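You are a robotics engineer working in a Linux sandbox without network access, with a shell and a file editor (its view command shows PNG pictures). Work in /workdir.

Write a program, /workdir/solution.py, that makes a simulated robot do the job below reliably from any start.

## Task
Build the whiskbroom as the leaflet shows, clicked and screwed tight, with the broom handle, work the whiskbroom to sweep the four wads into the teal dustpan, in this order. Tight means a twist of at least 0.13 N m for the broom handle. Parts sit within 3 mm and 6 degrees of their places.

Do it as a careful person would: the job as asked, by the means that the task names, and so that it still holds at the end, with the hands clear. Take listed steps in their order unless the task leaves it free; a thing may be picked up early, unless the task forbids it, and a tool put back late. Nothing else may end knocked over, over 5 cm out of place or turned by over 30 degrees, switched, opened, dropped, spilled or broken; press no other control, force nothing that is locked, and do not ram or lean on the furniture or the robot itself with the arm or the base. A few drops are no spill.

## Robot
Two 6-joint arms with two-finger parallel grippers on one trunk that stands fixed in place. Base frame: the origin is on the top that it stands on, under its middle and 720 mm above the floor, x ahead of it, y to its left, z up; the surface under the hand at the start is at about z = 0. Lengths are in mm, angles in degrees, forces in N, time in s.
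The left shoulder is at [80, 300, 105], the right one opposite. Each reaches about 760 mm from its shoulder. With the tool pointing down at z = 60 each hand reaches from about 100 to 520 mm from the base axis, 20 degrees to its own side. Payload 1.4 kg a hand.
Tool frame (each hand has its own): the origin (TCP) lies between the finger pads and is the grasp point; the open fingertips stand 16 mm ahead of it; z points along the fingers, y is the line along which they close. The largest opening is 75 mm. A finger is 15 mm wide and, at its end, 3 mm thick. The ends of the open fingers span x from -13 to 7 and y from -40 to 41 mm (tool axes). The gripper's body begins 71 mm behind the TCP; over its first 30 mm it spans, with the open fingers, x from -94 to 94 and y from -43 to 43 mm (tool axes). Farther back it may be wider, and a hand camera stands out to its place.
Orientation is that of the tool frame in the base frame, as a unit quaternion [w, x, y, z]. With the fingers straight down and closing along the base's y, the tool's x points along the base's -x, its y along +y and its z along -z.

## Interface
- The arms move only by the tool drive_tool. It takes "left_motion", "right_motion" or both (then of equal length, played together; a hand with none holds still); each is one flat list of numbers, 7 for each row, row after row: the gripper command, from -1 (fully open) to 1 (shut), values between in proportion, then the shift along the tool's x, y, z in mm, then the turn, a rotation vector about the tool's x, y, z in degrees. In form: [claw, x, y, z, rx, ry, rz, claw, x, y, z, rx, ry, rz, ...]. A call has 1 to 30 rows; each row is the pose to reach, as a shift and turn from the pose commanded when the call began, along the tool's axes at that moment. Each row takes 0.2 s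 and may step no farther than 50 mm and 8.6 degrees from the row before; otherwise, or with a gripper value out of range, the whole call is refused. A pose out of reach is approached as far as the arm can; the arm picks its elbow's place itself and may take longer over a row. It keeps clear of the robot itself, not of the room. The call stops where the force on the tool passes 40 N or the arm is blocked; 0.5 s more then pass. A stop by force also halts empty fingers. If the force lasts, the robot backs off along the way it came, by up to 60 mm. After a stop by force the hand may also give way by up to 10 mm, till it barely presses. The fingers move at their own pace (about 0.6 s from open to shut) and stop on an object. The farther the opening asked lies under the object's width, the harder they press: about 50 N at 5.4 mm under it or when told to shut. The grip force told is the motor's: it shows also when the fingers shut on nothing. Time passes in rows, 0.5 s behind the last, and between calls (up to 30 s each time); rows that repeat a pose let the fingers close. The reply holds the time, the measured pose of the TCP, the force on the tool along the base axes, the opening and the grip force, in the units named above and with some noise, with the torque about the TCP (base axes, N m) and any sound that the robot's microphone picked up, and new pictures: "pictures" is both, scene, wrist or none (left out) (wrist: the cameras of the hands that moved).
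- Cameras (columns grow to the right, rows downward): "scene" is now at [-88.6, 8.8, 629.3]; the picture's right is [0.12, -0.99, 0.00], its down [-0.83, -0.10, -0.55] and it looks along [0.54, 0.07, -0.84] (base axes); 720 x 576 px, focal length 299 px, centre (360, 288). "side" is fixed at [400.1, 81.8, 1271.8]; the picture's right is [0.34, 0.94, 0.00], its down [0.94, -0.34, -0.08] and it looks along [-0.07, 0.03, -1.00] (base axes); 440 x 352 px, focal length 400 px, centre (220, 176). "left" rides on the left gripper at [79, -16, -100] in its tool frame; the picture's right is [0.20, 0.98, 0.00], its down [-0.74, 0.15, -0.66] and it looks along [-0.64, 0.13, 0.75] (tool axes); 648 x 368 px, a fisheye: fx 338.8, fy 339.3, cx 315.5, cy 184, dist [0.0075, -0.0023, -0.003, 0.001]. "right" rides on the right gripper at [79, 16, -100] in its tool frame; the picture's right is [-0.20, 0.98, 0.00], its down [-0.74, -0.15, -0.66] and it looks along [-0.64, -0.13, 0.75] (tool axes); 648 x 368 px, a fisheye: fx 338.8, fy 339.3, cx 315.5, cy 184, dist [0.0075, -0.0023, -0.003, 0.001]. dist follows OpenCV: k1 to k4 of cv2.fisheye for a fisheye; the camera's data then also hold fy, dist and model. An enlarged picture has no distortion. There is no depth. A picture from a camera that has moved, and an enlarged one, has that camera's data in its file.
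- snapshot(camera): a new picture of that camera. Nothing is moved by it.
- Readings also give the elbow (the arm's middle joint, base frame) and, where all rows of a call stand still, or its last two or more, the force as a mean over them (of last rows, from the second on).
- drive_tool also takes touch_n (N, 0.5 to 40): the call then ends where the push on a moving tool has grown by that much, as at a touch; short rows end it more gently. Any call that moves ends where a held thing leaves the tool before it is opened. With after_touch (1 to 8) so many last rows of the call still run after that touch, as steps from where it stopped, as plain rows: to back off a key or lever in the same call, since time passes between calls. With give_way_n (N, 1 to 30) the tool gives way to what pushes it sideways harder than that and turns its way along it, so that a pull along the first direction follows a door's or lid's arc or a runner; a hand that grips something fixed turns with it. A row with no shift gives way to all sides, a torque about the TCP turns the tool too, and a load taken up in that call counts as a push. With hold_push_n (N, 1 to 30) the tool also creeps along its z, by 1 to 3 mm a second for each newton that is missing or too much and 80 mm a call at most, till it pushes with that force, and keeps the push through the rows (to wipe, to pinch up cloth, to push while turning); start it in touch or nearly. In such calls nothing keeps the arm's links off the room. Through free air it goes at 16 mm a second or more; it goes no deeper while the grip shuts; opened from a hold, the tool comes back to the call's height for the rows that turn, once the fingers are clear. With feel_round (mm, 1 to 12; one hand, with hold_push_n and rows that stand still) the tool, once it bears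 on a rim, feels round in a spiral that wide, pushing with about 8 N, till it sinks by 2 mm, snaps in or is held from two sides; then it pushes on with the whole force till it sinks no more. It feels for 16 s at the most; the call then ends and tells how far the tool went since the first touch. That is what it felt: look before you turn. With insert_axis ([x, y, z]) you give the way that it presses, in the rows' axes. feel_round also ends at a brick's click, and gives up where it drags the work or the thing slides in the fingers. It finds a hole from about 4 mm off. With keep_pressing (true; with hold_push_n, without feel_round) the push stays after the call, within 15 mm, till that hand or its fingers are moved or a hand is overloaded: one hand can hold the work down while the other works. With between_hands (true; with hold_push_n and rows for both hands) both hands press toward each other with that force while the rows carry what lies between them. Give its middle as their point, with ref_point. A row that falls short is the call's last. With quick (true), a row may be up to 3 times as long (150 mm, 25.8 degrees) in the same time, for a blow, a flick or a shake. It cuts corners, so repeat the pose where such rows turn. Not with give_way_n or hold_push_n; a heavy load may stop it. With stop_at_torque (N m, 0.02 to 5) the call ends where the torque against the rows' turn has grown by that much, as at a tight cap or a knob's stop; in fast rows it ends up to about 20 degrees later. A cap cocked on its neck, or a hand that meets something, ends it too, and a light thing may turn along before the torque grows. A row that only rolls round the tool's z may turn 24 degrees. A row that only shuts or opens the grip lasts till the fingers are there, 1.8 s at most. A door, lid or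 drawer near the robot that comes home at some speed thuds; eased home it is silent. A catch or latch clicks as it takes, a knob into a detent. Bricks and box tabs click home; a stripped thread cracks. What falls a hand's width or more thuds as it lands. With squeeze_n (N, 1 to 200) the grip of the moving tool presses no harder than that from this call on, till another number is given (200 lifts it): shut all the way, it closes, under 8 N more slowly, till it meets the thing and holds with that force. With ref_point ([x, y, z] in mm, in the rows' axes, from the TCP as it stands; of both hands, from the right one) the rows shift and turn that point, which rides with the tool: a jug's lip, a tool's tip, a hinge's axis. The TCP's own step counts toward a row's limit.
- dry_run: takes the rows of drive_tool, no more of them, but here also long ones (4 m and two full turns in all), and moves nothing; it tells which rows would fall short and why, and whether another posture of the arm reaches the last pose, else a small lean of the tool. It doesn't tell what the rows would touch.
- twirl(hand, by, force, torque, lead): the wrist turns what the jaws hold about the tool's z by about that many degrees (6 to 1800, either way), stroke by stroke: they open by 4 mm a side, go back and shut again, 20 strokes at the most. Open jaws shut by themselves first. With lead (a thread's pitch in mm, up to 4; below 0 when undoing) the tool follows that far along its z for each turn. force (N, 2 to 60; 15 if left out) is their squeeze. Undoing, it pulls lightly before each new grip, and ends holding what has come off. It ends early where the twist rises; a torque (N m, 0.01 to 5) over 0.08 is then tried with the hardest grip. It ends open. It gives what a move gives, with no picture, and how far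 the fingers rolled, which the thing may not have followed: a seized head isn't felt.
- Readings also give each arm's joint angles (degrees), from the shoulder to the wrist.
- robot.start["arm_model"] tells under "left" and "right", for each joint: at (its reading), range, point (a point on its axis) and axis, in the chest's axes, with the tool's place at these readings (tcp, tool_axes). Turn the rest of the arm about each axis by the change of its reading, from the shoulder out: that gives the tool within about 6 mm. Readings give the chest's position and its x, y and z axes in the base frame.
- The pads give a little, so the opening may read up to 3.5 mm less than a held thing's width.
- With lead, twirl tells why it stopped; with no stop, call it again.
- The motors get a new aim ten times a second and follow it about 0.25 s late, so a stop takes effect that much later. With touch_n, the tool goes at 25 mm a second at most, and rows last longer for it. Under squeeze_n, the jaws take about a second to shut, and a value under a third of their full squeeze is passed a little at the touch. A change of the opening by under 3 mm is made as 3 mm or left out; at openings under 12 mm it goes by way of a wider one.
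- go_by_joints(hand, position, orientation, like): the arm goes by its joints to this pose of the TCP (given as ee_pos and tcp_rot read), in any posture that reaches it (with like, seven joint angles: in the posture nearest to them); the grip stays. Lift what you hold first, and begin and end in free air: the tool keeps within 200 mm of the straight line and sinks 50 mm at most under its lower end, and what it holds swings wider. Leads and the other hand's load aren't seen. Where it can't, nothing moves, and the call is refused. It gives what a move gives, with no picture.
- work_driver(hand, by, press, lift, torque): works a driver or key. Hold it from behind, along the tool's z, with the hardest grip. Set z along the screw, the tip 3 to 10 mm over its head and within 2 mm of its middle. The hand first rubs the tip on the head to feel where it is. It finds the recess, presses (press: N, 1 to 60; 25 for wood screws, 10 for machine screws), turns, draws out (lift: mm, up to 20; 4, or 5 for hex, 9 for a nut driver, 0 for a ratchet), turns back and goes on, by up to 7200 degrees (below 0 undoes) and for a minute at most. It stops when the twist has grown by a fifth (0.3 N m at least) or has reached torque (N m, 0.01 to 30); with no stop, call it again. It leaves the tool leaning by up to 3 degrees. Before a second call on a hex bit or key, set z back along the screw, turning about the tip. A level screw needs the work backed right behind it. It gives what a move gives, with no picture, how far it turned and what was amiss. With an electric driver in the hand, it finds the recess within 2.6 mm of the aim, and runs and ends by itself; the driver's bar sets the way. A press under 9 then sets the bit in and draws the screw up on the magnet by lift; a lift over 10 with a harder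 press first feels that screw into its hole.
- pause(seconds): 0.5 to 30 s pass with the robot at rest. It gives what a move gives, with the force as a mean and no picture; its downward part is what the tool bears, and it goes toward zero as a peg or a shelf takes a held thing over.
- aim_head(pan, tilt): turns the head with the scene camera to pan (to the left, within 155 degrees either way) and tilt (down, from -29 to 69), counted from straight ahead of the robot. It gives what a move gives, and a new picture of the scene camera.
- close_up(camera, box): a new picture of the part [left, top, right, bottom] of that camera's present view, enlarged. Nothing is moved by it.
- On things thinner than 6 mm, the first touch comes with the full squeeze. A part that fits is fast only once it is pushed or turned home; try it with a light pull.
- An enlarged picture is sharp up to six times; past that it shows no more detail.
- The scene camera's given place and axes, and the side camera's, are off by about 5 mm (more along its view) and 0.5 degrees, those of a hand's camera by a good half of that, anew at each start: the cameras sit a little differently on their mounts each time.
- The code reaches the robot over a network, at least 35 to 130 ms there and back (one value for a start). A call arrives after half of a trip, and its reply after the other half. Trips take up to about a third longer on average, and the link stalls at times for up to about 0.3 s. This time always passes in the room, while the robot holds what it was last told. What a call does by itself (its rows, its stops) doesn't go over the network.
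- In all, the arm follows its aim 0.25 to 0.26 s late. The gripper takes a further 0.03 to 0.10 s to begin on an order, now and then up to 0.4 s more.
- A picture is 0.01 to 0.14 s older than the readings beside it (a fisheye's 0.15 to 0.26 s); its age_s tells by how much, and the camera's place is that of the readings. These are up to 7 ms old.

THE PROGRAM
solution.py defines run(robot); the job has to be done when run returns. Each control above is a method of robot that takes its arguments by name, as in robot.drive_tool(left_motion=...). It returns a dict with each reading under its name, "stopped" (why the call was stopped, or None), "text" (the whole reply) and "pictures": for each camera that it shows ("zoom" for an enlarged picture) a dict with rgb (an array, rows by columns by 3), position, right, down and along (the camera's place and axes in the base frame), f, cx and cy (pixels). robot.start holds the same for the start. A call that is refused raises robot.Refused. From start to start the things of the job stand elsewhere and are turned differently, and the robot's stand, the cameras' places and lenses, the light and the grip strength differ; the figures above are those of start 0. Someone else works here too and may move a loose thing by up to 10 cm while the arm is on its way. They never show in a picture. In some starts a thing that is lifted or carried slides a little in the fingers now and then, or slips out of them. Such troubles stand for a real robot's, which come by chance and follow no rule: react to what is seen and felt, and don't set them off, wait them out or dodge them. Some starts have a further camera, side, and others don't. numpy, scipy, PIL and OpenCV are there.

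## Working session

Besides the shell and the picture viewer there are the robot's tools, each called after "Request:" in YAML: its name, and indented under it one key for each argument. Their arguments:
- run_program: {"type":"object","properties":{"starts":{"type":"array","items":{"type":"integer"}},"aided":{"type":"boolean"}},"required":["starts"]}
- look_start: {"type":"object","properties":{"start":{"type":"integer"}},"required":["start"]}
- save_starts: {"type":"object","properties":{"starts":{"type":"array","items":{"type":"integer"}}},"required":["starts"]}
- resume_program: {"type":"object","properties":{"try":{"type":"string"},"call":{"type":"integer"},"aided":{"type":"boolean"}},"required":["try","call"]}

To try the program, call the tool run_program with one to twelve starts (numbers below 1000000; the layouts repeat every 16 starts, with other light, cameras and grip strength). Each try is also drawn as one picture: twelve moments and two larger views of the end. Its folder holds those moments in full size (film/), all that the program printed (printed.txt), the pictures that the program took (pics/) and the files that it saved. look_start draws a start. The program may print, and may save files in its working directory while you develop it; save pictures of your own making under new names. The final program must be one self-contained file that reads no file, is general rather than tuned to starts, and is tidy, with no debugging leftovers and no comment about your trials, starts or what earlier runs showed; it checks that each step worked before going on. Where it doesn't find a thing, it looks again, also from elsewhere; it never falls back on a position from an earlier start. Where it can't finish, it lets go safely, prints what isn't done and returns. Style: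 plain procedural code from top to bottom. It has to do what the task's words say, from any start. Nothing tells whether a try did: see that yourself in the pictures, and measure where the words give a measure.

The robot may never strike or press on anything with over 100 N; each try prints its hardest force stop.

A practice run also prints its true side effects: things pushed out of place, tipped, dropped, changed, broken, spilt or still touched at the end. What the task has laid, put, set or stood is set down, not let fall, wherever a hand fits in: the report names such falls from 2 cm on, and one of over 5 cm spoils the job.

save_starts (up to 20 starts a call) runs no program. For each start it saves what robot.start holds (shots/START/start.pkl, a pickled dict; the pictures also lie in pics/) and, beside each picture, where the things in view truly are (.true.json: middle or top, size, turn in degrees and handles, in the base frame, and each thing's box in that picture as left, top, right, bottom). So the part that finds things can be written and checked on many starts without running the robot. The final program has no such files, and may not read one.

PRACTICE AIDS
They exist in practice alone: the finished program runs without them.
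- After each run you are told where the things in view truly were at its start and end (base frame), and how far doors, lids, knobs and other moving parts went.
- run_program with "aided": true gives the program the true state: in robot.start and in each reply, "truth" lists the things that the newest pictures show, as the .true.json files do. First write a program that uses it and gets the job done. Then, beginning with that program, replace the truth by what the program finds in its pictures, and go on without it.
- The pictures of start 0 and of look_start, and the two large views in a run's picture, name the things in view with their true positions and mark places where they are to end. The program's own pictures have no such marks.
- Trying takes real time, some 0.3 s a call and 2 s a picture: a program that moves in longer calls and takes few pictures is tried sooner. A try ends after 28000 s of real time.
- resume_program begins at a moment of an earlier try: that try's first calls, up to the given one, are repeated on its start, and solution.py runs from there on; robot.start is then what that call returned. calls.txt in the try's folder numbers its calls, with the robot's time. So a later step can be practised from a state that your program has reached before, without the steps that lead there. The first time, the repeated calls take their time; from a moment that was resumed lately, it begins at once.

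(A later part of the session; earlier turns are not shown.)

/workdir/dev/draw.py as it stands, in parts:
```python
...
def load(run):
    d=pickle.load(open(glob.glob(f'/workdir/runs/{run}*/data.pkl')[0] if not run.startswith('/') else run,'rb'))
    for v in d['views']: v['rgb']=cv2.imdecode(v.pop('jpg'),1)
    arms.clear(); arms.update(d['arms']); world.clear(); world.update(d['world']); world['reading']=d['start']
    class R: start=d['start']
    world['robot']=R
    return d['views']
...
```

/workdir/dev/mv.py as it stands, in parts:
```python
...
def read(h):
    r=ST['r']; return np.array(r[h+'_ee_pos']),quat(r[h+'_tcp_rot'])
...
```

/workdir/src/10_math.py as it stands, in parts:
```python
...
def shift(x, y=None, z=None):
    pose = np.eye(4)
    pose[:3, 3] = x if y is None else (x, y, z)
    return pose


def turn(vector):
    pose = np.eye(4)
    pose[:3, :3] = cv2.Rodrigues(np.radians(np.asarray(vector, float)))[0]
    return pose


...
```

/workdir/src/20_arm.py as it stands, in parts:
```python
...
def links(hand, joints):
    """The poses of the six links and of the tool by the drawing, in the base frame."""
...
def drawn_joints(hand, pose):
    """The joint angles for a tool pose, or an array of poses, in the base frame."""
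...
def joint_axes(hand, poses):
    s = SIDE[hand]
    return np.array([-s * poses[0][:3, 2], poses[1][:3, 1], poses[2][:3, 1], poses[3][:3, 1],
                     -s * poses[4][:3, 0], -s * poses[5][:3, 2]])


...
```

```bash
cd /workdir; cat src/50_move.py src/55_grip.py
```

```text
# ---------------------------------------------------------------- keeping clear


def put_thing(name, shape, pose=np.eye(4)):
    """Note where a thing stands, so that the arms keep clear of it."""
    world["things"][name] = {"shape": shape, "pose": pose, "planes": placed_planes(shape, pose)}


def put_part(name, pose):
    put_thing(name, PARTS[name]["shape"], pose)


def pose_of(name):
    return world["things"][name]["pose"]


def all_solids(but=()):
    return [planes for name, thing in world["things"].items() if name not in but for planes in thing["planes"]]


def skin(shape, spacing):
    """Points along all edges of a shape and across its faces."""
    points = []
    for body in shape:
        corners = body["corners"]
        for a, b, c in corners[ConvexHull(corners).simplices]:
            n = int(max(length(b - a), length(c - a), length(c - b)) / spacing * 1.5) + 1
            points += [a + ((b - a) * i + (c - a) * j) / n for i in range(n + 1) for j in range(n + 1 - i)]
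    points = np.array(points)
    return np.vstack([body["corners"] for body in shape]
                     + [points[np.unique(np.floor(points / spacing), axis=0, return_index=True)[1]]])


def balls(points, radius):
    return np.c_[points, np.full(len(points), radius)]


FINGER_SKIN = skin(finger_shape(0, 1), 9)
HAND_BALLS = np.vstack([balls([(x, y, -77) for x in (-79, -55, -30, -8) for y in (-32, -11, 11, 32)], 14),
                        balls([(-72, 0, -95)], 22), balls([(-44, 0, z) for z in (-105, -125, -145, -170)], 32)])
LINK_BALLS = ((0, balls([(0, 0, z) for z in (-80, -40, 0)], 55)),
              (1, balls([(0, 0, z) for z in range(0, 265, 44)], 48)),
              (2, np.vstack([balls([(-60, 0, z) for z in range(35, 246, 35)], 45), balls([(-35, 0, -5)], 70)])),
              (3, balls([(0, 0, 37)], 42)))


def robot_balls(hand, joints, width):
    """Balls that fill the arm, the gripper and what it holds; those of the arm's foot come first."""
    arm = arms[hand]
    poses = links(hand, joints + arm["calibration"][OFFSET])
    base = base_pose(arm["calibration"])
    finger = FINGER_SKIN + (0, width / 2, 0)
    camera = carry(camera_mount(hand, arm["calibration"]), (0, 0, -10))
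    on_tool = np.vstack([balls([camera], 21), balls(np.linspace(camera, (-44, 0, -113), 7)[1:5], 11), HAND_BALLS,
                         balls(finger, 0), balls(finger * (1, -1, 1), 0), arm["load"]])
    return np.vstack([np.c_[carry(base @ poses[link], group[:, :3]), group[:, 3]]
                      for link, group in LINK_BALLS + ((6, on_tool),)])


def clearance_test(hand, but=(), width=None):
    """A function that tells how far the arm stays from everything at given joint angles."""
    solids = all_solids(but)
    width = opening(hand) if width is None else width
    other = robot_balls(OTHER[hand], read_joints(OTHER[hand]), opening(OTHER[hand]))
    other = np.vstack([other[other[:, 3] > 0], other[other[:, 3] == 0][::12] + (0, 0, 0, 8)])
    foot, arm_count = 10, sum(len(group) for _, group in LINK_BALLS)

    def gap_between(a, b):
        return (cdist(a[:, :3], b[:, :3]) - a[:, 3:] - b[:, 3]).min()

    def clearance(joints):
        own = robot_balls(hand, joints, width)
        free = own[foot:]
        return min((gaps(solids, free[:, :3]) - free[:, 3]).min(), gap_between(own, other) - 10,
                   gap_between(own[arm_count:], own[:foot]) - 5,
                   gap_between(own[arm_count:arm_count + 1], own[foot:arm_count]) + 15)

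    return clearance


# ---------------------------------------------------------------- moving

SHAKE = np.array([1, -0.8, -0.9, -1.8, 2, 2])


def play(hand, aims, **options):
    """Send joint aims as rows; gives the reason if the robot stopped early."""
    arm = arms[hand]
    for first in range(0, len(aims), 30):
        back = inverse(links(hand, arm["aim"])[-1])
        rows = []
        for aim in aims[first:first + 30]:
            step = back @ links(hand, aim)[-1]
            rows += [arm["claw"], *step[:3, 3], *turn_vector(step)]
        reply = call("drive_tool", **{hand + "_motion": [float(x) for x in rows]}, pictures="none", **options)
        arm["aim"] = aim
        if reply["stopped"]:
            arm["aim"] = read_joints(hand)
            return reply["stopped"]
    return None


def check(hand, stopped):
    if stopped:
        raise Trouble(f"the {hand} arm was stopped: {stopped}")


def stride(hand, a, b):
    """How many rows at full speed lie between two sets of joint angles."""
    change = change_between(links(hand, a)[-1], links(hand, b)[-1])
    return max(length(change[:3]) / 44, length(change[3:]) / 7.6, np.abs(a - b).max() / 9)


def timed(hand, corners, speed):
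    """Joint aims, one for each row, that ease along a path at a share of the full speed."""
    fine = [corners[0]]
    for a, b in zip(corners, corners[1:]):
        fine += list(np.linspace(a, b, int(np.abs(a - b).max() / 3) + 2)[1:])
    way = np.cumsum([0] + [stride(hand, a, b) + 1e-9 for a, b in zip(fine, fine[1:])]) / speed
    for count in range(1, 1000):
        steps = np.minimum(1, 0.4 * np.minimum(np.arange(count) + 1, count - np.arange(count) - 0.3))
        if steps.sum() >= way[-1]:
            break
    marks = np.cumsum(steps) / steps.sum() * way[-1]
    return list(np.array([np.interp(marks, way, column) for column in np.array(fine).T]).T)


def find_path(hand, goal, margin, but=()):
    """Corners of a path to the goal's joint angles that keeps a margin except near its ends, or None."""
    clearance = clearance_test(hand, but)
    ends = (read_joints(hand), goal)
    end_gaps = [clearance(end) - 1.5 for end in ends]

    def is_clear(a, b):
        way, part = max(length((b - a) * JOINT_LEVER), 1), 0.0
        while True:
            joints = a + (b - a) * min(part, 1)
            gap = clearance(joints)
            if gap < min(margin, *(end_gap + 0.04 * length((joints - end) * JOINT_LEVER)
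                                   for end, end_gap in zip(ends, end_gaps))):
                return False
            if part >= 1:
                return True
            part += max(0.8 * gap, 8) / way

    if end_gaps[1] < -2:
        return None
    if is_clear(*ends):
        return list(ends)
    chance = np.random.default_rng(0)
    trees = [[[end]] for end in ends]
    for attempt in range(700):
        tree, other = trees[attempt % 2], trees[1 - attempt % 2]
        path = tree[chance.integers(len(tree))]
        step = chance.normal(size=6) * chance.uniform(1, 12) * (1, 1, 1, 1, 1.5, 2.5)
        via = path[-1] + step + chance.uniform(-12, 0) * np.array([0, 1, 0, chance.uniform(-1, 0.5), 0, 0])
        via = np.clip(via, JOINT_RANGE[:, 0] + 2.5, JOINT_RANGE[:, 1] - 2.5)
        if joint_room(via) < 2 or not is_clear(path[-1], via):
            continue
        tree.append(path + [via])
        nearest = min(other, key=lambda path: length((path[-1] - via) * JOINT_LEVER))
        for meeting in (nearest, other[chance.integers(len(other))]):
            if is_clear(via, meeting[-1]):
                corners = (tree[-1] + meeting[::-1])[::1 - 2 * (attempt % 2)]
                short = [0]
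                while short[-1] < len(corners) - 1:
                    short.append(next(i for i in range(len(corners) - 1, short[-1], -1)
                                      if i == short[-1] + 1 or is_clear(corners[short[-1]], corners[i])))
                return [corners[i] for i in short]
    return None


def travel(hand, goal, but=(), speed=1.0):
    """Take the arm through free air to the goal's joint angles."""
    corners = find_path(hand, goal, world["margin"], but) or find_path(hand, goal, world["margin"] / 3, but)
    if corners is None:
        raise Trouble(f"the {hand} arm found no clear way")
    check(hand, play(hand, timed(hand, [arms[hand]["aim"]] + corners[1:], speed) + [goal]))


def joints_along(hand, poses):
    joints = [joints_for(hand, pose, spare=0.8) for pose in poses]
    if any(step is None for step in joints):
        raise Trouble(f"the {hand} arm does not reach that far")
    return joints


def poses_between(a, b, step):
    change = change_between(a, b)
    count = int(max(length(change[:3]) / step, length(change[3:]) / min(6, step))) + 1
    return [nudged(a, change * (i + 1) / count) for i in range(count)]


def follow(hand, poses, **options):
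    """Lead the tool through poses, one for each row, pulling each joint ahead by its friction."""
    joints = np.array([read_joints(hand)] + joints_along(hand, poses))
    aims = joints[1:] + FRICTION_LAG * np.clip(np.diff(joints, axis=0) / 0.06, -1, 1)
    return play(hand, list(aims), **options)


def glide(hand, goal, step=8.0, **options):
    """Move the tool in a straight line, by about step mm a row."""
    check(hand, follow(hand, poses_between(tool_now(hand), goal, step), **options))


def come_in(hand, start, goal, lead, shake=0):
    """Go back to a pose and come from there to the goal, with a lead on each joint.

    Friction leaves the same error each time, and more surely so if all joints are
    shaken loose first. Gives the lead that would have made up for the error.
    """
    far, near = (joints + lead for joints in joints_along(hand, [start, goal]))
    loose = far + SHAKE
    check(hand, play(hand, [far] + [loose, loose, far, far] * shake + [(far + near) / 2, near, near]))
    return near - arms[hand]["calibration"][PLAY] * arm_state(hand)[2] - read_joints(hand)


def settle(hand, start, goal, point, within, shake=0, tries=4):
    """Come in to a pose again and again until a point that rides with the tool is where it should be.

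    Height counts less than the place seen from above. Gives the joints' lead.
    """
    far, near = joints_along(hand, [start, goal])
    lead = FRICTION_LAG * np.clip((near - far) / 0.3, -1, 1)
    for attempt in range(tries):
        better = come_in(hand, start, goal, lead, shake)
        now = tool_now(hand)
        miss = length((carry(now, point) - carry(goal, point)) * (1, 1, 0.5))
        if max(miss, length(change_between(now, goal)[3:]) / 1.3) < within * (1 + attempt / 8) or attempt == tries - 1:
            return lead
        lead = lead + (better - lead) * (1 if attempt == 0 else 0.6)


def set_jaws(hand, width, squeeze=200):
    """Open or shut the fingers with the arm at rest."""
    arms[hand]["claw"] = float(np.clip(1 - width / 37.5, -1, 1))
    play(hand, [arms[hand]["aim"]], squeeze_n=squeeze)


def hold(hand, name, pose):
    """Note that a part, which is now at this pose, rides in the hand."""
    world["things"].pop(name, None)
    in_tool = inverse(tool_now(hand)) @ pose
    arms[hand]["held"] = name, in_tool
    arms[hand]["load"] = balls(carry(in_tool, skin(PARTS[name]["shape"], 9)), 0)


def held_pose(hand):
    return tool_now(hand) @ arms[hand]["held"][1]


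def let_go(hand, width):
    """Open the fingers and note where the held part was left."""
    put_part(arms[hand]["held"][0], held_pose(hand))
    del arms[hand]["held"]
    arms[hand]["load"] = np.zeros((0, 4))
    set_jaws(hand, width)


# ---------------------------------------------------------------- looking


def look_at(hand, target, radius, distance, toward=None, slack=25.0, but=(), apart=()):
    """Bring the hand's camera to a clear view of a ball round the target and take its picture.

    toward is the wanted direction of the view; apart lists directions to keep away from.
    """
    arm = arms[hand]
    target = np.asarray(target, float)
    mount = camera_mount(hand, arm["calibration"])
    clearance = clearance_test(hand)
    screens = all_solids(UNSEEN + tuple(but))
    here = read_joints(hand)
    chance = np.random.default_rng(len(arm["fixes"]))
    probes = target + np.vstack([circle(0.7 * radius, 0, 12), circle(0.35 * radius, 0, 6), (0, 0, 0)])
    sideways = max(0.05, 0.7 - radius / distance)
    options = []
    for attempt in range(2500):
        if len(options) >= 30 or (attempt > 1000 and options):
            break
        wanted = -UP if toward is None else unit(toward)
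        direction = unit(wanted + chance.normal(size=3) * np.radians(slack) * 0.6 * (1 + attempt / 1500))
        far = distance * chance.uniform(0.9, 1.2 + attempt / 2500)
        in_camera = unit([chance.uniform(-sideways, sideways), chance.uniform(-0.5, -0.2), 1])
        camera = frame(target - far * direction, direction, chance.normal(size=3)) @ inverse(frame((0, 0, 0), in_camera, (1, 0, 0)))
        joints = joints_for(hand, camera @ inverse(mount), spare=3)
        if joints is None or any(angle_between(direction, other) < 30 for other in apart):
            continue
        if clearance(joints) < world["margin"] + 3:
            continue
        fingers = placed_planes(gripper_shape(opening(hand)), camera @ inverse(mount))
        covered = hidden(screens + fingers, camera[:3, 3], probes).mean()
        options.append((angle_between(direction, wanted) / slack + 3 * far / distance + 8 * covered
                        + np.abs(joints - here).max() / 90, attempt, joints))
    for _, _, joints in sorted(options)[:4]:
        if find_path(hand, joints, world["margin"]) is not None:
            travel(hand, joints)
            rest(hand)
            return take_picture(hand, target, radius)
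    raise Trouble(f"the {hand} camera found no place to look from")


def rest(hand):
    """Wait until the arm has stopped swinging."""
    for _ in range(3):
        before = read_pose(hand)
        call("pause", seconds=0.5)
        if length(change_between(before, read_pose(hand)) * (1, 1, 1, 3, 3, 3)) < 0.8:
            break


# ---------------------------------------------------------------- choosing a grip


def hand_balls(width):
    finger = FINGER_SKIN + (0, width / 2, 0)
    return np.vstack([HAND_BALLS, balls(finger, 0), balls(finger * (1, -1, 1), 0)])


def grips(name, twins, *kinds):
    """The ways to hold a part, and the turns that leave it looking the same.

    Each kind is the height on the part's axis that is gripped, how far along the pads
    that is, the width there, the headings from which it may be taken, and a cost.
    """
    solids = placed_planes(PARTS[name]["shape"], np.eye(4))
    options = []
    for height, depth, width, headings, cost in kinds:
        around = hand_balls(width + 3)
        for toward in headings:
            for lean in range(-132, 133, 3):
                tool = leaning((0, 0, height), toward, lean) @ shift(0, 0, -depth)
                if (gaps(solids, carry(tool, around[:, :3])) - 1.2 * around[:, 3]).min() > 0:
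                    options.append((tool, width, cost + abs(lean) / 40))
    tools, widths, costs = (np.array(column) for column in zip(*options))
    return {"tools": tools, "widths": widths, "costs": costs, "twins": np.array(twins)}


def all_grips():
    half, round_ = [np.eye(4), turn_z(180)], [turn_z(yaw) for yaw in range(0, 360, 10)]

    def flipped(height):
        return round_ + [shift(0, 0, height) @ turn_x(180) @ twin for twin in round_]

    tuft = grips(TUFTS[0], half, (92, 9, 24.4, [0], 0))
    return {"shoulder": grips("shoulder", half, (34, 6, 30, [90], 0), (68, 7, 10, range(0, 180, 15), 3)),
            "collar": grips("collar", flipped(12), (10.6, 9, 29, [0], 0), (6, 9, 29, [0], 0)),
            "handle": grips("handle", round_, (48, 6, 21, [0], 0)),
            "sleeve": grips("sleeve", flipped(47), (24, 6, 25.5, [0], 0), (38, 6, 25.5, [0], 0.5)),
            "cap": grips("cap", half, (10.6, 9, 25, range(0, 180, 10), 0), (6, 10, 25, range(0, 180, 10), 0)),
            **{name: tuft for name in TUFTS}}


FLOORS = ("table", "mat", "holders")
SPARE_WIDTH = 15


def backed(tool, way=35):
    """The pose from which the tool comes to a grip."""
    return shift(way * unit(UP - tool[:3, 2])) @ tool


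def station(pose, *moves):
    """A place for a part, with the motions that the hand must be able to make with it there."""
    return {"pose": pose, "moves": moves or (shift(0, 0, 40),)}


def hopeful_costs(hand, name, place):
    """What each grip on each twin of the part costs at a station, as far as reach and the ground tell."""
    ways = world["grips"][name]
    tools = place["pose"] @ ways["twins"][:, None] @ ways["tools"]
    joints = rough_joints(hand, tools)
    room = joint_room(joints)
    ok = room > 2.5
    for move in place["moves"]:
        room[ok] = np.minimum(room[ok], joint_room(rough_joints(hand, move @ tools[ok])))
        ok = room > 2.5
    half = np.broadcast_to(ways["widths"], ok.shape)[ok][:, None, None] / 2 + SPARE_WIDTH / 2
    corners = np.array([(x, side * y, z, 0, side) for side in (-1, 1) for x, y, z in ((6.5, 3, 15.5), (-6.5, 3, 15.5), (-94, 25, -51))]
                       + [(*carry(camera_mount(hand, arms[hand]["calibration"]), (0, 0, -10)), 21, 0)])
    points = corners[:, :3] + half * np.outer(corners[:, 4], (0, 1, 0))
    points = points @ tools[ok][:, :3, :3].transpose(0, 2, 1) + tools[ok][:, None, :3, 3]
    floors = [planes for floor in FLOORS for planes in world["things"][floor]["planes"]]
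    heights = gaps(floors, points.reshape(-1, 3)).reshape(-1, len(corners)) - corners[:, 3]
    costs = np.full(ok.shape, np.inf)
    costs[ok] = np.where(heights.min(1) > 1, 20 / room[ok] + 12 / (heights[:, 2:].min(1, initial=99, where=corners[2:, 2] < 0).clip(0) + 2)
                         + 10 * np.abs(tools[ok][:, 2, 1]) + np.abs(joints[ok][:, 4] - 90) / 30, np.inf)
    return costs


def crowding(hand, name, place, tool, width):
    """What it costs that other things are near when the tool grips the part at a station."""
    clearance = clearance_test(hand, (name,) + FLOORS[:2], width + SPARE_WIDTH)
    gap = 10.0
    for pose in [tool, backed(tool), backed(tool, 15)] + [move @ tool for move in place["moves"]]:
        joints = joints_for(hand, pose)
        gap = min(gap, -1 if joints is None else clearance(joints))
        if gap < 1:
            return np.inf
    return 10 / gap - 1


def spare_stations(name):
    """Free places where a part can be put down to be taken in another way."""
    part = PARTS[name]
    spots = [(-125, -40, MAT_TOP), (-125, 50, MAT_TOP)]
    points = skin(part["shape"], 12)
    others = all_solids((name,) + FLOORS)
    places = []
    for rest in part["rests"]:
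        upright = rest[2, 2] > 0.99
        if upright and name in TUFTS:
            continue
        round_ = upright and len(world["grips"][name]["twins"]) > 2
        for spot in spots + [(x, y, HOLDER_TOP) for x, y in HOLDERS[:1] if upright and name == "cap"]:
            for yaw in range(0, 1 if round_ else 180 if upright else 360, 10 if upright else 30):
                pose = shift(spot) @ turn_z(yaw) @ rest
                if gaps(others, carry(pose, points)).min() > 15:
                    places.append(station(pose))
    return places


def plan_move(hand, name, here, goal):
    """Choose how to take a part and where to bring it: to the goal, or to where it can be taken better.

    Gives the tool's pose for the grip, the width gripped, the part's new pose and whether that is the goal.
    """
    ways = world["grips"][name]
    places = [here, goal]
    costs = np.array([hopeful_costs(hand, name, place) for place in places]) + ways["costs"] / 2
    best, checked = costs.min(1), set()
    for _ in range(3000):
        to_go, take_up = [best[1]], []
        for _ in range(3 * (len(places) > 2)):
            take_up.append(best[2:] + to_go[-1])
            to_go.append((best[2:] + take_up[-1].min(1)[:, None]).min(0) + 8)
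        totals = best[0] + np.array(to_go)
        if totals.min() > 22 and len(places) == 2:
            places += spare_stations(name)
            costs = np.concatenate([costs, [hopeful_costs(hand, name, place) + ways["costs"] / 2 for place in places[2:]]])
            best = costs.min(1)
            continue
        if totals.min() == np.inf:
            break
        regrips, grip = np.unravel_index(totals.argmin(), totals.shape)
        chain = [(0, grip)]
        for later in take_up[:regrips][::-1]:
            via = (best[2:, grip] + later.min(1)).argmin()
            chain += [(via + 2, grip), (via + 2, later[via].argmin())]
            grip = chain[-1][1]
        chain = [(i, costs[i, :, grip].argmin(), grip) for i, grip in chain + [(1, grip)]]
        tools = [places[i]["pose"] @ ways["twins"][twin] @ ways["tools"][grip] for i, twin, grip in chain]
        if checked.issuperset(chain):
            return tools[0], ways["widths"][chain[0][2]], tools[1] @ inverse(tools[0]) @ here["pose"], regrips == 0
        for (i, twin, grip), tool in zip(chain, tools):
            if (i, twin, grip) not in checked:
                checked.add((i, twin, grip))
                costs[i, twin, grip] += crowding(hand, name, places[i], tool, ways["widths"][grip])
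                best[i, grip] = costs[i, :, grip].min()
    raise Trouble(f"the {hand} hand found no way to take the {name}")
```

```bash
cd /workdir; cat dev/hook.py dev/ready.py dev/e6.py dev/e5.py dev/lib.py dev/draw.py dev/fake.py dev/t27.py
```

```text
import pickle, time, traceback
_LOG=open('log.txt','w',buffering=1); VIEWS=[]; NCALL=[0]; TRUTH={}; SEEN=set(); FORCES=[]
np.set_printoptions(precision=2,suppress=True,linewidth=170)
def log(*a): print(f"[{NCALL[0]} t={world['reading']['t']:.0f} cpu={time.process_time():.0f}]",*a,file=_LOG)
_take=take_picture
def take_picture(*a,**k):
    v=_take(*a,**k); VIEWS.append(v); v['n']=NCALL[0]; v['things']={k:t['pose'] for k,t in world['things'].items()}; v['calibration']=arms[v['hand']]['calibration'].copy(); return v
_call=call
def call(control,**k):
    NCALL[0]+=1
    r=_call(control,**k)
    for t in r.get('truth') or []: TRUTH[t['name']+(str(round(t['centre'][0]/60))+str(round(t['centre'][1]/30)) if 'tuft' in t['name'] else '')]=t
    for key in r:
        if key not in world['robot'].start and 'times; it has' not in key and 'joints allow' not in key and 'mean force' not in key and key not in('truth',): log('KEY',key,str(r[key])[:300])
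    for line in r.get('text','').split('\n'):
        if control!='close_up' and not line.startswith(('t:','left_','right_','chest','head','left ','right ')) and line.strip() and line[:25] not in SEEN:
            log('TEXT',line[:200])
            if 'sound' not in line and 'click' not in line: SEEN.add(line[:25])
    if control=='drive_tool':
        for h in SIDE:
            if h+'_motion' in k: FORCES.append((h,NCALL[0],arms[h]['aim'].copy(),k[h+'_motion'][-7:],read_joints(h),r[h+'_force'],r[h+'_moment'],r.get('stopped')))
    if r.get('stopped'): log('STOP',r['stopped'][:110],[read_joints(h).round() for h in SIDE if h+'_motion' in k])
    return r
def dump():
    out=[{**{k:x for k,x in v.items() if k not in('log','rgb','tones','warmth')},'jpg':cv2.imencode('.jpg',v['rgb'],[1,97,cv2.IMWRITE_JPEG_SAMPLING_FACTOR,cv2.IMWRITE_JPEG_SAMPLING_FACTOR_444])[1]} for v in VIEWS]
    pickle.dump({'views':out,'forces':FORCES,'truth':TRUTH,'last':{k:v for k,v in world['reading'].items() if k!='pictures'},'arms':arms,'world':{k:v for k,v in world.items() if k not in('robot','reading')},'start':{k:v for k,v in world['robot'].start.items()}},open('data.pkl','wb'))
def run(robot):
    try: experiment(robot)
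    except Exception: log(traceback.format_exc()); print('ERROR')
    dump()
def true_at(name):
    b=TRUTH['bristle bar']; return carry(inverse(shift(*b['centre'][:2],0)@turn_z(b['yaw']+90)),TRUTH[name]['centre'])
def ready(robot,hands=SIDE):
    begin(robot); world['margin']=25; world['grips']=all_grips()
    put_room('left'); rise()
    for hand in hands:
        views=find_kit(hand); put_room(hand)
        log(hand,[round(float(v['share']),2) for v in views],len(arms[hand]['fixes']))
        if hand=='left': travel(hand,PARKED)
    world['margin']=12
    return views
def F(h): return np.array(world['reading'][h+'_force'])
def M(h): return np.array(world['reading'][h+'_moment'])
def text(): return world['reading']['text']
def experiment(robot):
    ready(robot); world['margin']=25
    put_thing('peg',[drum((8.5,0),(8.5,12))],shift(-95,-265,MAT_TOP))
    for d in ((.3,.1,-1),(.1,-.6,-1),(.7,.5,-1)):
        try: v=look_at('right',(-50,-270,12),250,330,d,slack=15,but=['loose','leaflet'])
        except Trouble as e: log(e); continue
        v['tag']='parts'; pred=v['camera']; log(fix_on_kit(v),round(v['share'],2),change_between(pred,v['camera']),v['camera'][:3,3],v['state'][0].round())
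    travel('right',PARKED)
    put_thing('pan',[block((-220,330),(320,700),(0,80))])
    for d in ((.3,0,-1),(.6,.6,-1),(.7,-.4,-1)):
        try: v=look_at('left',(10,480,12),280,360,d,slack=15,but=['pan','room'])
        except Trouble as e: log(e); continue
        v['tag']='pan'; pred=v['camera']; log(fix_on_kit(v),round(v['share'],2),change_between(pred,v['camera']),v['camera'][:3,3],v['state'][0].round())
    if TRUTH['teal dustpan']['yaw'] in (97,-93,-180,180,179,176):
        c=true_at('teal dustpan')
        for d in ((0,0,-1),(1,0,-.5),(.3,1,-.6),(.6,-1,-.7)):
            try: v=look_at('left',c,170,240,d,slack=15,but=['pan','room']); v['tag']='pan close'
            except Trouble as e: log(e); continue
    call('snapshot',camera='scene')
def experiment(robot):
    ready(robot); h='left'
    put_thing('keep',[block((-330,40),(-140,300),(0,500))]); look_at('right',(0,0,110),60,260,(.1,1,-.4),slack=10,but=['keep']); del world['things']['keep']
    fix_on_kit(take_picture('right'))
    order=[(4,0),(5,1),(6,2),(1,3),(2,4),(3,5)]
    for (k,sl),off in zip(order,[(0,0),(1.5,0),(-1.5,0),(0,1.5),(0,-1.5),(2.5,0)]):
        name=f'tuft {k}'; P=world['things'][name]['pose']; seat=shift(0,SLOTS[sl],BAR_TOP-84.3)
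        for lean in range(10,62,2):
            G=leaning((0,0,92),0,lean)@shift(0,0,-9)
            if all(joints_for(h,p@G,4) is not None for p in (P,shift(0,0,50)@P,shift(0,0,95)@seat)): break
        log(name,'lean',lean,clearance_test(h,[name],42)(joints_for(h,P@G)))
        set_jaws(h,42); travel(h,joints_for(h,shift(0,0,30)@P@G)); glide(h,P@G,5); log('settle',settle(h,P@G))
        take_picture(h,carry(P,(0,0,70)),50)['tag']='pre'
        set_jaws(h,0); log('grip',opening(h),world['reading']['left_grasp_force'],change_between(P@G,tool_now(h)))
        hold(h,name,inverse(tool_now(h))@P); I=arms[h]['held']['pose']
        glide(h,shift(0,0,48)@P@G,6)
        over=shift(*off,86.3)@seat@inverse(I)
        travel(h,joints_for(h,shift(0,0,14)@over)); glide(h,over,3); tip=I[:3,3]; log('settle',settle(h,over,tip))
        def rec(tag):
            for hh in SIDE:
                v=take_picture(hh,(0,SLOTS[sl],112),30); v['tag']=tag; v['part']=tool_now(h)@I
        rec('over')
        for dz in (3,6,10,16):
            st=glide(h,shift(0,0,-dz)@over,1.5); log(dz,carry(tool_now(h),tip)-(0,SLOTS[sl],BAR_TOP),F(h),st)
            if st or carry(tool_now(h),tip)[2]>BAR_TOP+2-dz+4: break
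        rec('in')
        if dz<16: 
            log('stuck'); glide(h,over,3); glide(h,shift(-off[0],-off[1],0)@over,1); settle(h,shift(-off[0],-off[1],0)@over,tip)
            a=tool_now(h); st=play(h,[arms[h]['aim']]*3,hold_push_n=8,feel_round=4,insert_axis=[float(x) for x in -a[2,:3]]); log(text()[:400]); arms[h]['aim']=read_joints(h)
        st=glide(h,shift(0,0,17)@seat@inverse(I),5); log('down',carry(tool_now(h),tip)-seat[:3,3],F(h),st)
        let_go(h,34); log(text()[-150:])
        glide(h,shift(0,0,25)@tool_now(h),6)
        v=take_picture('right',(0,SLOTS[sl],112),30); v['tag']='rel'
        set_jaws(h,0); top=leaning((0,SLOTS[sl],113.7),0,lean)@shift(-5,0,-15.5)
        glide(h,shift(0,0,8)@top,5); settle(h,shift(0,0,8)@top,within=1.5)
        for dz in (4,0,-4,-8,-12):
            st=glide(h,shift(0,0,dz)@top,2); log('press',dz,change_between(top,tool_now(h))[:3],F(h),st,[l for l in text().split('\n') if 'sound' in l or 'click' in l])
            if st: break
        glide(h,shift(0,0,30)@top,6); put_thing(name,TUFT,seat)
        v=take_picture('right',(0,SLOTS[sl],112),30); v['tag']='pressed'
import sys,pickle,glob,json,time,os
import numpy as np
np.set_printoptions(precision=2,suppress=True,linewidth=170)
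for _f in sorted(glob.glob('/workdir/src/*.py')): exec(compile(open(_f).read(),_f,'exec'))
exec(open('/workdir/dev/draw.py').read())
def sheet(ims,n,name,scale=1):
    ims=[cv2.resize(i,None,fx=scale,fy=scale,interpolation=cv2.INTER_AREA) if scale!=1 else i for i in ims]
    H=max(i.shape[0] for i in ims);W=max(i.shape[1] for i in ims)
    out=np.zeros((H*((len(ims)+n-1)//n),W*n,3),'u1')
    for k,i in enumerate(ims):
        if i.ndim==2:i=np.dstack([i]*3)
        out[k//n*H:k//n*H+i.shape[0],k%n*W:k%n*W+i.shape[1]]=i
    cv2.imwrite('/workdir/v/'+name+'.png',out[...,::-1])
def draw_lines(im,view,lines,col=(255,0,255)):
    for a,b in lines:
        z=carry(inverse(view['camera']),np.array([a,b]))[:,2]
        if z.min()<5: continue
        p=np.clip((project(view,np.array([a,b]))-0.5)*16,-1e6,1e6).astype(int)
        cv2.line(im,tuple(map(int,p[0])),tuple(map(int,p[1])),col,1,cv2.LINE_AA,4)
    return im
def ortho(view,origin,u,v,half,s=4,grid=10,gain=1.0):
    """picture resampled on the plane origin+a*u+b*v; a to the right, b up"""
    hu,hv=half if hasattr(half,'__len__') else (half,half)
    A,B=np.meshgrid(np.arange(-hu,hu,1/s),np.arange(hv,-hv,-1/s))
    P=np.asarray(origin,float)+A[...,None]*np.asarray(u,float)+B[...,None]*np.asarray(v,float)
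    px=(project(view,P)-0.5).astype('f4')
    im=cv2.remap(view['rgb'],px[...,0],px[...,1],cv2.INTER_CUBIC)
    if gain!=1: im=(255*(im/255.)**(1/gain)).astype('u1')
    if grid:
        for a in np.arange(-(hu//grid)*grid,hu,grid):
            for b in np.arange(-(hv//grid)*grid,hv,grid):
                cv2.circle(im,(int(round((a+hu)*s)),int(round((hv-b)*s))),2 if a==0 and b==0 else 1,(255,0,0) if a==0 or b==0 else (0,255,0),-1)
    return im
def revive(v):
    v['log']=np.log(cv2.GaussianBlur(v['rgb'].astype(np.float32),(0,0),0.8)+20); return v
def load(run):
    d=pickle.load(open(glob.glob(f'/workdir/runs/{run}*/data.pkl')[0] if not run.startswith('/') else run,'rb'))
    for v in d['views']: v['rgb']=cv2.imdecode(v.pop('jpg'),1)
    arms.clear(); arms.update(d['arms']); world.clear(); world.update(d['world']); world['reading']=d['start']
    class R: start=d['start']
    world['robot']=R
    return d['views']
def draw_part(im,view,name,pose,col=(255,0,255)):
    L=visible_lines(name,pose,view['camera'][:3,3]); own=placed_planes(PARTS[name]['shape'],pose)
    return draw_lines(im,view,L[~hidden(own,view['camera'][:3,3],L.mean(1))],col)
def around(view,im,p,r,size=216):
    c=project(view,np.asarray(p,float)); h=r*view['f']/length(p-view['camera'][:3,3])
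    s=size/2/h; return cv2.warpAffine(im,np.array([[s,0,size/2-s*c[0]],[0,s,size/2-s*c[1]]]),(size,size),flags=cv2.INTER_AREA)
exec(open('/workdir/dev/lib.py').read())
from scipy.spatial.transform import Rotation as Rot
class Fake:
    def __init__(s,n):
        s.start=pickle.load(open(f'/workdir/shots/{n}/start.pkl','rb')); s.r=dict(s.start); s.cmd={}
        world['reading']=s.r
        for h in SIDE: s.cmd[h]=read_pose(h)
    def drive_tool(s,**k):
        for h in SIDE:
            if h+'_motion' in k:
                R=np.reshape(k[h+'_motion'],(-1,7)); P=[np.eye(4)]+[shift(r[1:4])@turn(r[4:]) for r in R]
                for a,b in zip(P,P[1:]):
                    c=change_between(a,b); assert length(c[:3])<50 and length(c[3:])<8.6,c
                s.cmd[h]=s.cmd[h]@P[-1]; s.r=dict(s.r); s.r[h+'_ee_pos']=s.cmd[h][:3,3]; s.r[h+'_tcp_rot']=Rot.from_matrix(s.cmd[h][:3,:3]).as_quat()[[3,0,1,2]]
                s.r['t']+=0.2*len(R)+.6; s.r[h+'_width']=(1-R[-1,0])*37.5
        return s.r
    def pause(s,seconds): s.r['t']+=seconds; return s.r
if __name__=='__main__':
    begin(Fake(8)); world['margin']=25; put_room('left'); rise()
    for hand in SIDE:
        for j in SURVEY[hand]+[PARKED]:
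            t=time.time(); p=find_path(hand,np.array(j,float)); travel(hand,np.array(j,float)); print(hand,len(p),round(clearance_test(hand)(read_joints(hand))),world['reading']['t'],round(time.time()-t,2))
exec(open('dev/lib.py').read())
def setup(r):
    global V,T,K,W
    V=load(r); d=pickle.load(open(f'runs/{r}/data.pkl','rb')); T=d['truth']; b=T['bristle bar']; K=inverse(shift(*b['centre'][:2],0)@turn_z(b['yaw']+90))
    world['reading']=d['last']
    for k in ('loose','pan','peg','leaflet'): world['things'].pop(k,0)
    put_room('right'); put_thing('posts',POSTS+[SPARE_PEG])
    for v in V: revive(v)
    W=[v for v in V if v.get('tag')=='parts']
    for v in W:
        if v['share']<.5: fix_on_kit(v)
    find_leaflet([v for v in V if v['hand']=='right'])
    put_part('handle',shift(HANDLE_PEG))
    find_parts(['shoulder','sleeve','collar','cap'],W,(-50,-270),260)
FULL={'shoulder':'broom shoulder','sleeve':'grip sleeve','collar':'broom collar','cap':'hanging cap'}
if __name__=='__main__':
  ims=[]
  for r in sys.argv[1:]:
    t=time.time(); setup(r); out=r+' %.0fs'%(time.time()-t)
    if 'leaflet' in world['things']:
        p=pose_of('leaflet'); out+=' leaf %s %.1f'%(p[:2,3].round(),heading(p[:3,0]))
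        if 'whiskbroom leaflet' in T: l=T['whiskbroom leaflet']; out+=' err %s'%change_between(K@shift(*l['centre'][:2],0)@turn_z(l['yaw']+90)@shift(-95,0,0),p)[[0,1,5]].round(1)
    print(out)
    for n in FULL:
        if n not in world['things']: print('  ',n,'MISSING'); continue
        p=pose_of(n); t=T[FULL[n]]
        print('   %-9s'%n,(middle_of(n,p)-carry(K,t['centre'])).round(1),'tilt',round(angle_between(p[:3,2],UP)),t['tilt'],'yaw',round(wrap(heading(p[:3,1])-(t['yaw']-T['bristle bar']['yaw']-90),180)),'share %.2f col %.2f'%(refit(n,W,p)[1],colour_match(n,W,p)))
    pickle.dump((arms,{k:v for k,v in world.items() if k!='robot'}),open(f'v/state{r.split("start")[1]}.pkl','wb'))
```

View /workdir/start0/pics/000_scene.png

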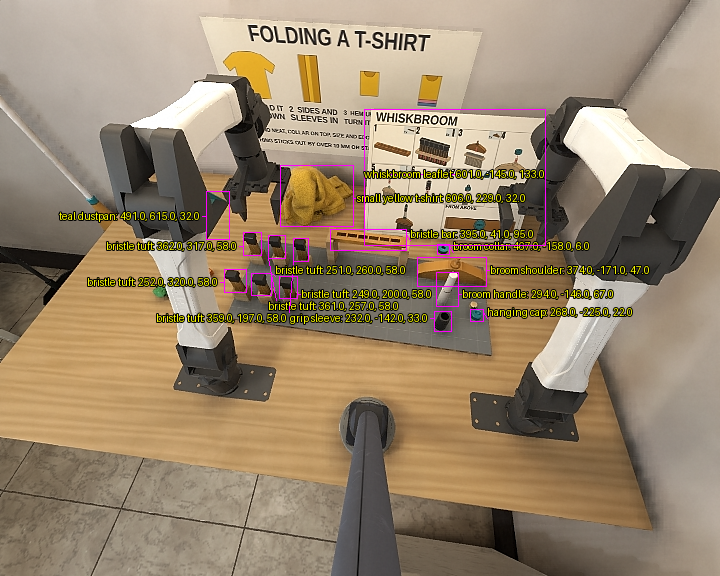

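```bash
cd /workdir; ls v | tr '\n' ' '; ls runs | tr '\n' ' '; python3 -c "
import pickle
d=pickle.load(open('runs/015_start1/data.pkl','rb'))
for k,t in d['truth'].items(): print(k,{a:b for a,b in t.items() if a not in('name','box','boxes')})
"
```

```text
a.png b.png o1.txt o2.txt ov0.png ov1.png ov2.png ov3.png side.png state0.pkl state1.pkl state2.pkl state3.pkl state4.pkl state5.pkl state6.pkl state7.pkl 002_start0 004_start3 005_start1 006_start23 006_start7 007_start0 007_start10 007_start11 007_start3 007_start4 007_start6 007_start8 007_start9 008_start4 008_start8 008_start9 009_start1 009_start10 009_start3 010_start1 011_start1 012_start1 013_start1 014_start1 014_start8 015_start0 015_start1 015_start2 015_start3 015_start4 015_start5 015_start6 015_start7 bristle bar {'centre': [392.0, 36.0, 95.0], 'size': [176.0, 30.0, 12.0], 'yaw': -89.0, 'tilt': 0, 'foot_top_z': [89.0, 101.0]}
broom collar {'centre': [246.0, -154.0, 15.0], 'size': [29.0, 29.0, 12.0], 'yaw': -104.0, 'tilt': 0, 'foot_top_z': [9.0, 21.0]}
grip sleeve {'centre': [458.0, -228.0, 24.0], 'size': [25.0, 25.0, 47.0], 'yaw': -178.0, 'tilt': 0, 'foot_top_z': [0.0, 47.0]}
bristle tuft610 {'centre': [348.0, 311.0, 58.0], 'size': [24.0, 18.0, 97.0], 'yaw': -89.0, 'tilt': 0, 'foot_top_z': [9.0, 106.0]}
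bristle tuft68 {'centre': [349.0, 251.0, 58.0], 'size': [24.0, 18.0, 97.0], 'yaw': -89.0, 'tilt': 0, 'foot_top_z': [9.0, 106.0]}
bristle tuft66 {'centre': [350.0, 191.0, 58.0], 'size': [24.0, 18.0, 97.0], 'yaw': -89.0, 'tilt': 0, 'foot_top_z': [9.0, 106.0]}
bristle tuft410 {'centre': [238.0, 309.0, 58.0], 'size': [24.0, 18.0, 97.0], 'yaw': -89.0, 'tilt': 0, 'foot_top_z': [9.0, 106.0]}
bristle tuft48 {'centre': [239.0, 249.0, 58.0], 'size': [24.0, 18.0, 97.0], 'yaw': -89.0, 'tilt': 0, 'foot_top_z': [9.0, 106.0]}
bristle tuft46 {'centre': [240.0, 189.0, 58.0], 'size': [24.0, 18.0, 97.0], 'yaw': -89.0, 'tilt': 0, 'foot_top_z': [9.0, 106.0]}
broom shoulder {'centre': [381.0, -177.0, 47.0], 'size': [166.0, 30.0, 76.0], 'yaw': -89.0, 'tilt': 0, 'foot_top_z': [9.0, 85.0]}
broom handle {'centre': [300.0, -155.0, 67.0], 'size': [21.0, 21.0, 115.0], 'yaw': -89.0, 'tilt': 0, 'foot_top_z': [9.0, 124.0]}
hanging cap {'centre': [253.0, -307.0, 13.0], 'size': [25.0, 25.0, 26.0], 'yaw': -16.0, 'tilt': 0, 'foot_top_z': [0.0, 26.0]}
teal dustpan {'centre': [514.0, 498.0, 32.0], 'size': [260.0, 190.0, 64.0], 'yaw': -180.0, 'tilt': 0, 'foot_top_z': [0.0, 64.0], 'handles': [[591.0, 498.0, 49.0]]}
whiskbroom leaflet {'centre': [595.0, -146.0, 133.0], 'size': [420.0, 193.0, 265.0], 'yaw': -89.0, 'tilt': 0, 'foot_top_z': [0.0, 265.0]}
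orange tissue wad {'centre': [340.0, 446.0, 13.0], 'size': [36.0, 31.0, 27.0], 'yaw': 157.0, 'tilt': 21, 'foot_top_z': [-8.0, 34.0]}
red tissue wad {'centre': [263.0, 437.0, 13.0], 'size': [36.0, 31.0, 27.0], 'yaw': 15.0, 'tilt': 4, 'foot_top_z': [-2.0, 28.0]}
grey project board {'centre': [302.0, 35.0, 49.0], 'size': [600.0, 240.0, 97.0], 'yaw': -89.0, 'tilt': 0, 'foot_top_z': [0.0, 97.0]}
small yellow t-shirt {'centre': [606.0, 229.0, 32.0], 'corners': [[535.0, 329.0, 3.0], [505.0, 280.0, 4.0], [653.0, 112.0, 8.0], [705.0, 195.0, 2.0]], 'top_z': 111.0, 'own_corners': [[527.0, 225.0, 1.0], [599.0, 233.0, 1.0], [655.0, 131.0, 1.0], [551.0, 306.0, 1.0]], 'lies_open': 0.21, 'neck': [690.0, 206.0, 5.0]}
green tissue wad {'centre': [238.0, 524.0, 13.0], 'size': [36.0, 31.0, 27.0], 'yaw': -4.0, 'tilt': 1, 'foot_top_z': [0.0, 27.0]}
purple tissue wad {'centre': [316.0, 536.0, 14.0], 'size': [36.0, 31.0, 27.0], 'yaw': 20.0, 'tilt': 0, 'foot_top_z': [0.0, 27.0]}
```

```bash
cd /workdir; python3 - <<'E'
import pickle
d=pickle.load(open('runs/015_start1/data.pkl','rb')); print(d.keys(), len(d.get('forces',[])))
E
ls runs/015_start1 runs/013_start1; head -5 runs/015_start1/calls.txt | cut -c1-200; tail -2 runs/015_start1/calls.txt | cut -c1-200; grep -n -i "press\|down" runs/013_start1/log.txt | head -14 | cut -c1-150; stat -c '%y %n' runs/015_start*/log.txt | cut -c12-19,36-; head -1 runs/015_start1/log.txt;  tail -1 runs/015_start1/log.txt
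```

```text
dict_keys(['views', 'forces', 'truth', 'last', 'arms', 'world', 'start']) 27
runs/013_start1:
calls.txt
data.pkl
film
film.png
log.txt
pics
printed.txt
solution.py

runs/015_start1:
calls.txt
data.pkl
film
film.png
log.txt
pics
printed.txt
solution.py
1 1.8 s drive_tool
2 3.7 s drive_tool
3 5.9 s drive_tool
4 7.0 s pause
5 7.2 s close_up
74 136.4 s close_up
75 136.5 s snapshot
11:[75 t=126 cpu=11] down [-1.95  1.74 14.83] [ 4.2 -5.1  1.6] None
15:[82 t=134 cpu=11] press 4 [-1.84  0.28  2.43] [ 4.5 -5.6  3. ] None []
16:[83 t=135 cpu=11] press 0 [0.11 0.95 1.61] [-2.   0.4  1.5] None []
17:[84 t=136 cpu=11] press -4 [0.08 0.54 0.52] [-0.2 -2.5 12. ] None []
18:[85 t=138 cpu=11] press -8 [ 0.34  0.76 -0.8 ] [-4.5 -1.  15.8] None []
19:[86 t=140 cpu=11] press -12 [-0.12  0.84 -2.31] [-5.5  3.4 18.5] None []
28:[119 t=185 cpu=11] down [-1.94  0.19 15.18] [ 4.6 -5.3  2. ] None
32:[126 t=193 cpu=11] press 4 [-0.35  0.71  3.69] [-0.7  0.8  1.6] None []
33:[127 t=194 cpu=11] press 0 [-0.94  0.36  1.84] [ 1.7 -2.4  5.4] None []
34:[128 t=195 cpu=11] press -4 [-0.    1.09  0.55] [-2.5  2.2 10.4] None []
35:[129 t=197 cpu=11] press -8 [ 0.16  1.59 -1.54] [-2.5  0.  17.2] None []
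36:[130 t=199 cpu=11] press -12 [-0.22  0.98 -2.4 ] [-4.3  1.7 19.9] None []
57:[156 t=250 cpu=12] down [50.65 -6.88 30.16] [6.6 1.6 7.6] None
61:[169 t=266 cpu=12] press 4 [-8.24  4.04 -4.93] [ 3.4 -2.5  2.6] None []
18:13:58 runs/015_start0/log.txt
18:14:00 runs/015_start1/log.txt
18:14:25 runs/015_start2/log.txt
18:13:59 runs/015_start3/log.txt
18:13:52 runs/015_start4/log.txt
18:13:40 runs/015_start5/log.txt
18:13:58 runs/015_start6/log.txt
18:14:03 runs/015_start7/log.txt
[5 t=7 cpu=0] KEY 0.89 times; it has an f, cx and cy of its own 
[75 t=136 cpu=13] TEXT taken
```

```bash
cd /workdir; cat > dev/t30.py <<'E'
exec(open('dev/lib.py').read())
L=[];Tq=[]
for r in sys.argv[1:]:
    load(r); d=pickle.load(open(f'runs/{r}/data.pkl','rb'))
    for h,n,aim0,row,q,F,M,st in d['forces']:
        if st: continue
        goal=links(h,aim0)[-1]@shift(row[1:4])@turn(row[4:]); aim=drawn_joints(h,goal)
        P=links(h,q); ax=joint_axes(h,P); lev=(P[-1][:3,3]-np.array([p[:3,3] for p in P[:6]]))/1000
        tau=(ax*(np.cross(lev,F)+M)).sum(1)
        L.append(np.radians(aim-q)); Tq.append(-tau)
L=np.array(L);Tq=np.array(Tq)
for j in range(6):
    k=np.polyfit(L[:,j],Tq[:,j],1); print(j,k,np.corrcoef(L[:,j],Tq[:,j])[0,1].round(2),np.degrees(L[:,j].std()).round(2), (Tq[:,j]-np.polyval(k,L[:,j])).std().round(3))
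E
python3 dev/t30.py 015_start{0,1,2,3,4,5,6,7}
```

```text
0 [13.81 -0.  ] 0.08 0.16 0.466
1 [-18.15  -0.16] -0.17 0.28 0.511
2 [56.37 -0.19] 0.29 0.35 1.142
3 [-31.85  -0.25] -0.36 0.56 0.797
4 [-1.75 -0.01] -0.14 0.59 0.131
5 [5.52 0.02] 0.4 0.6 0.133
```

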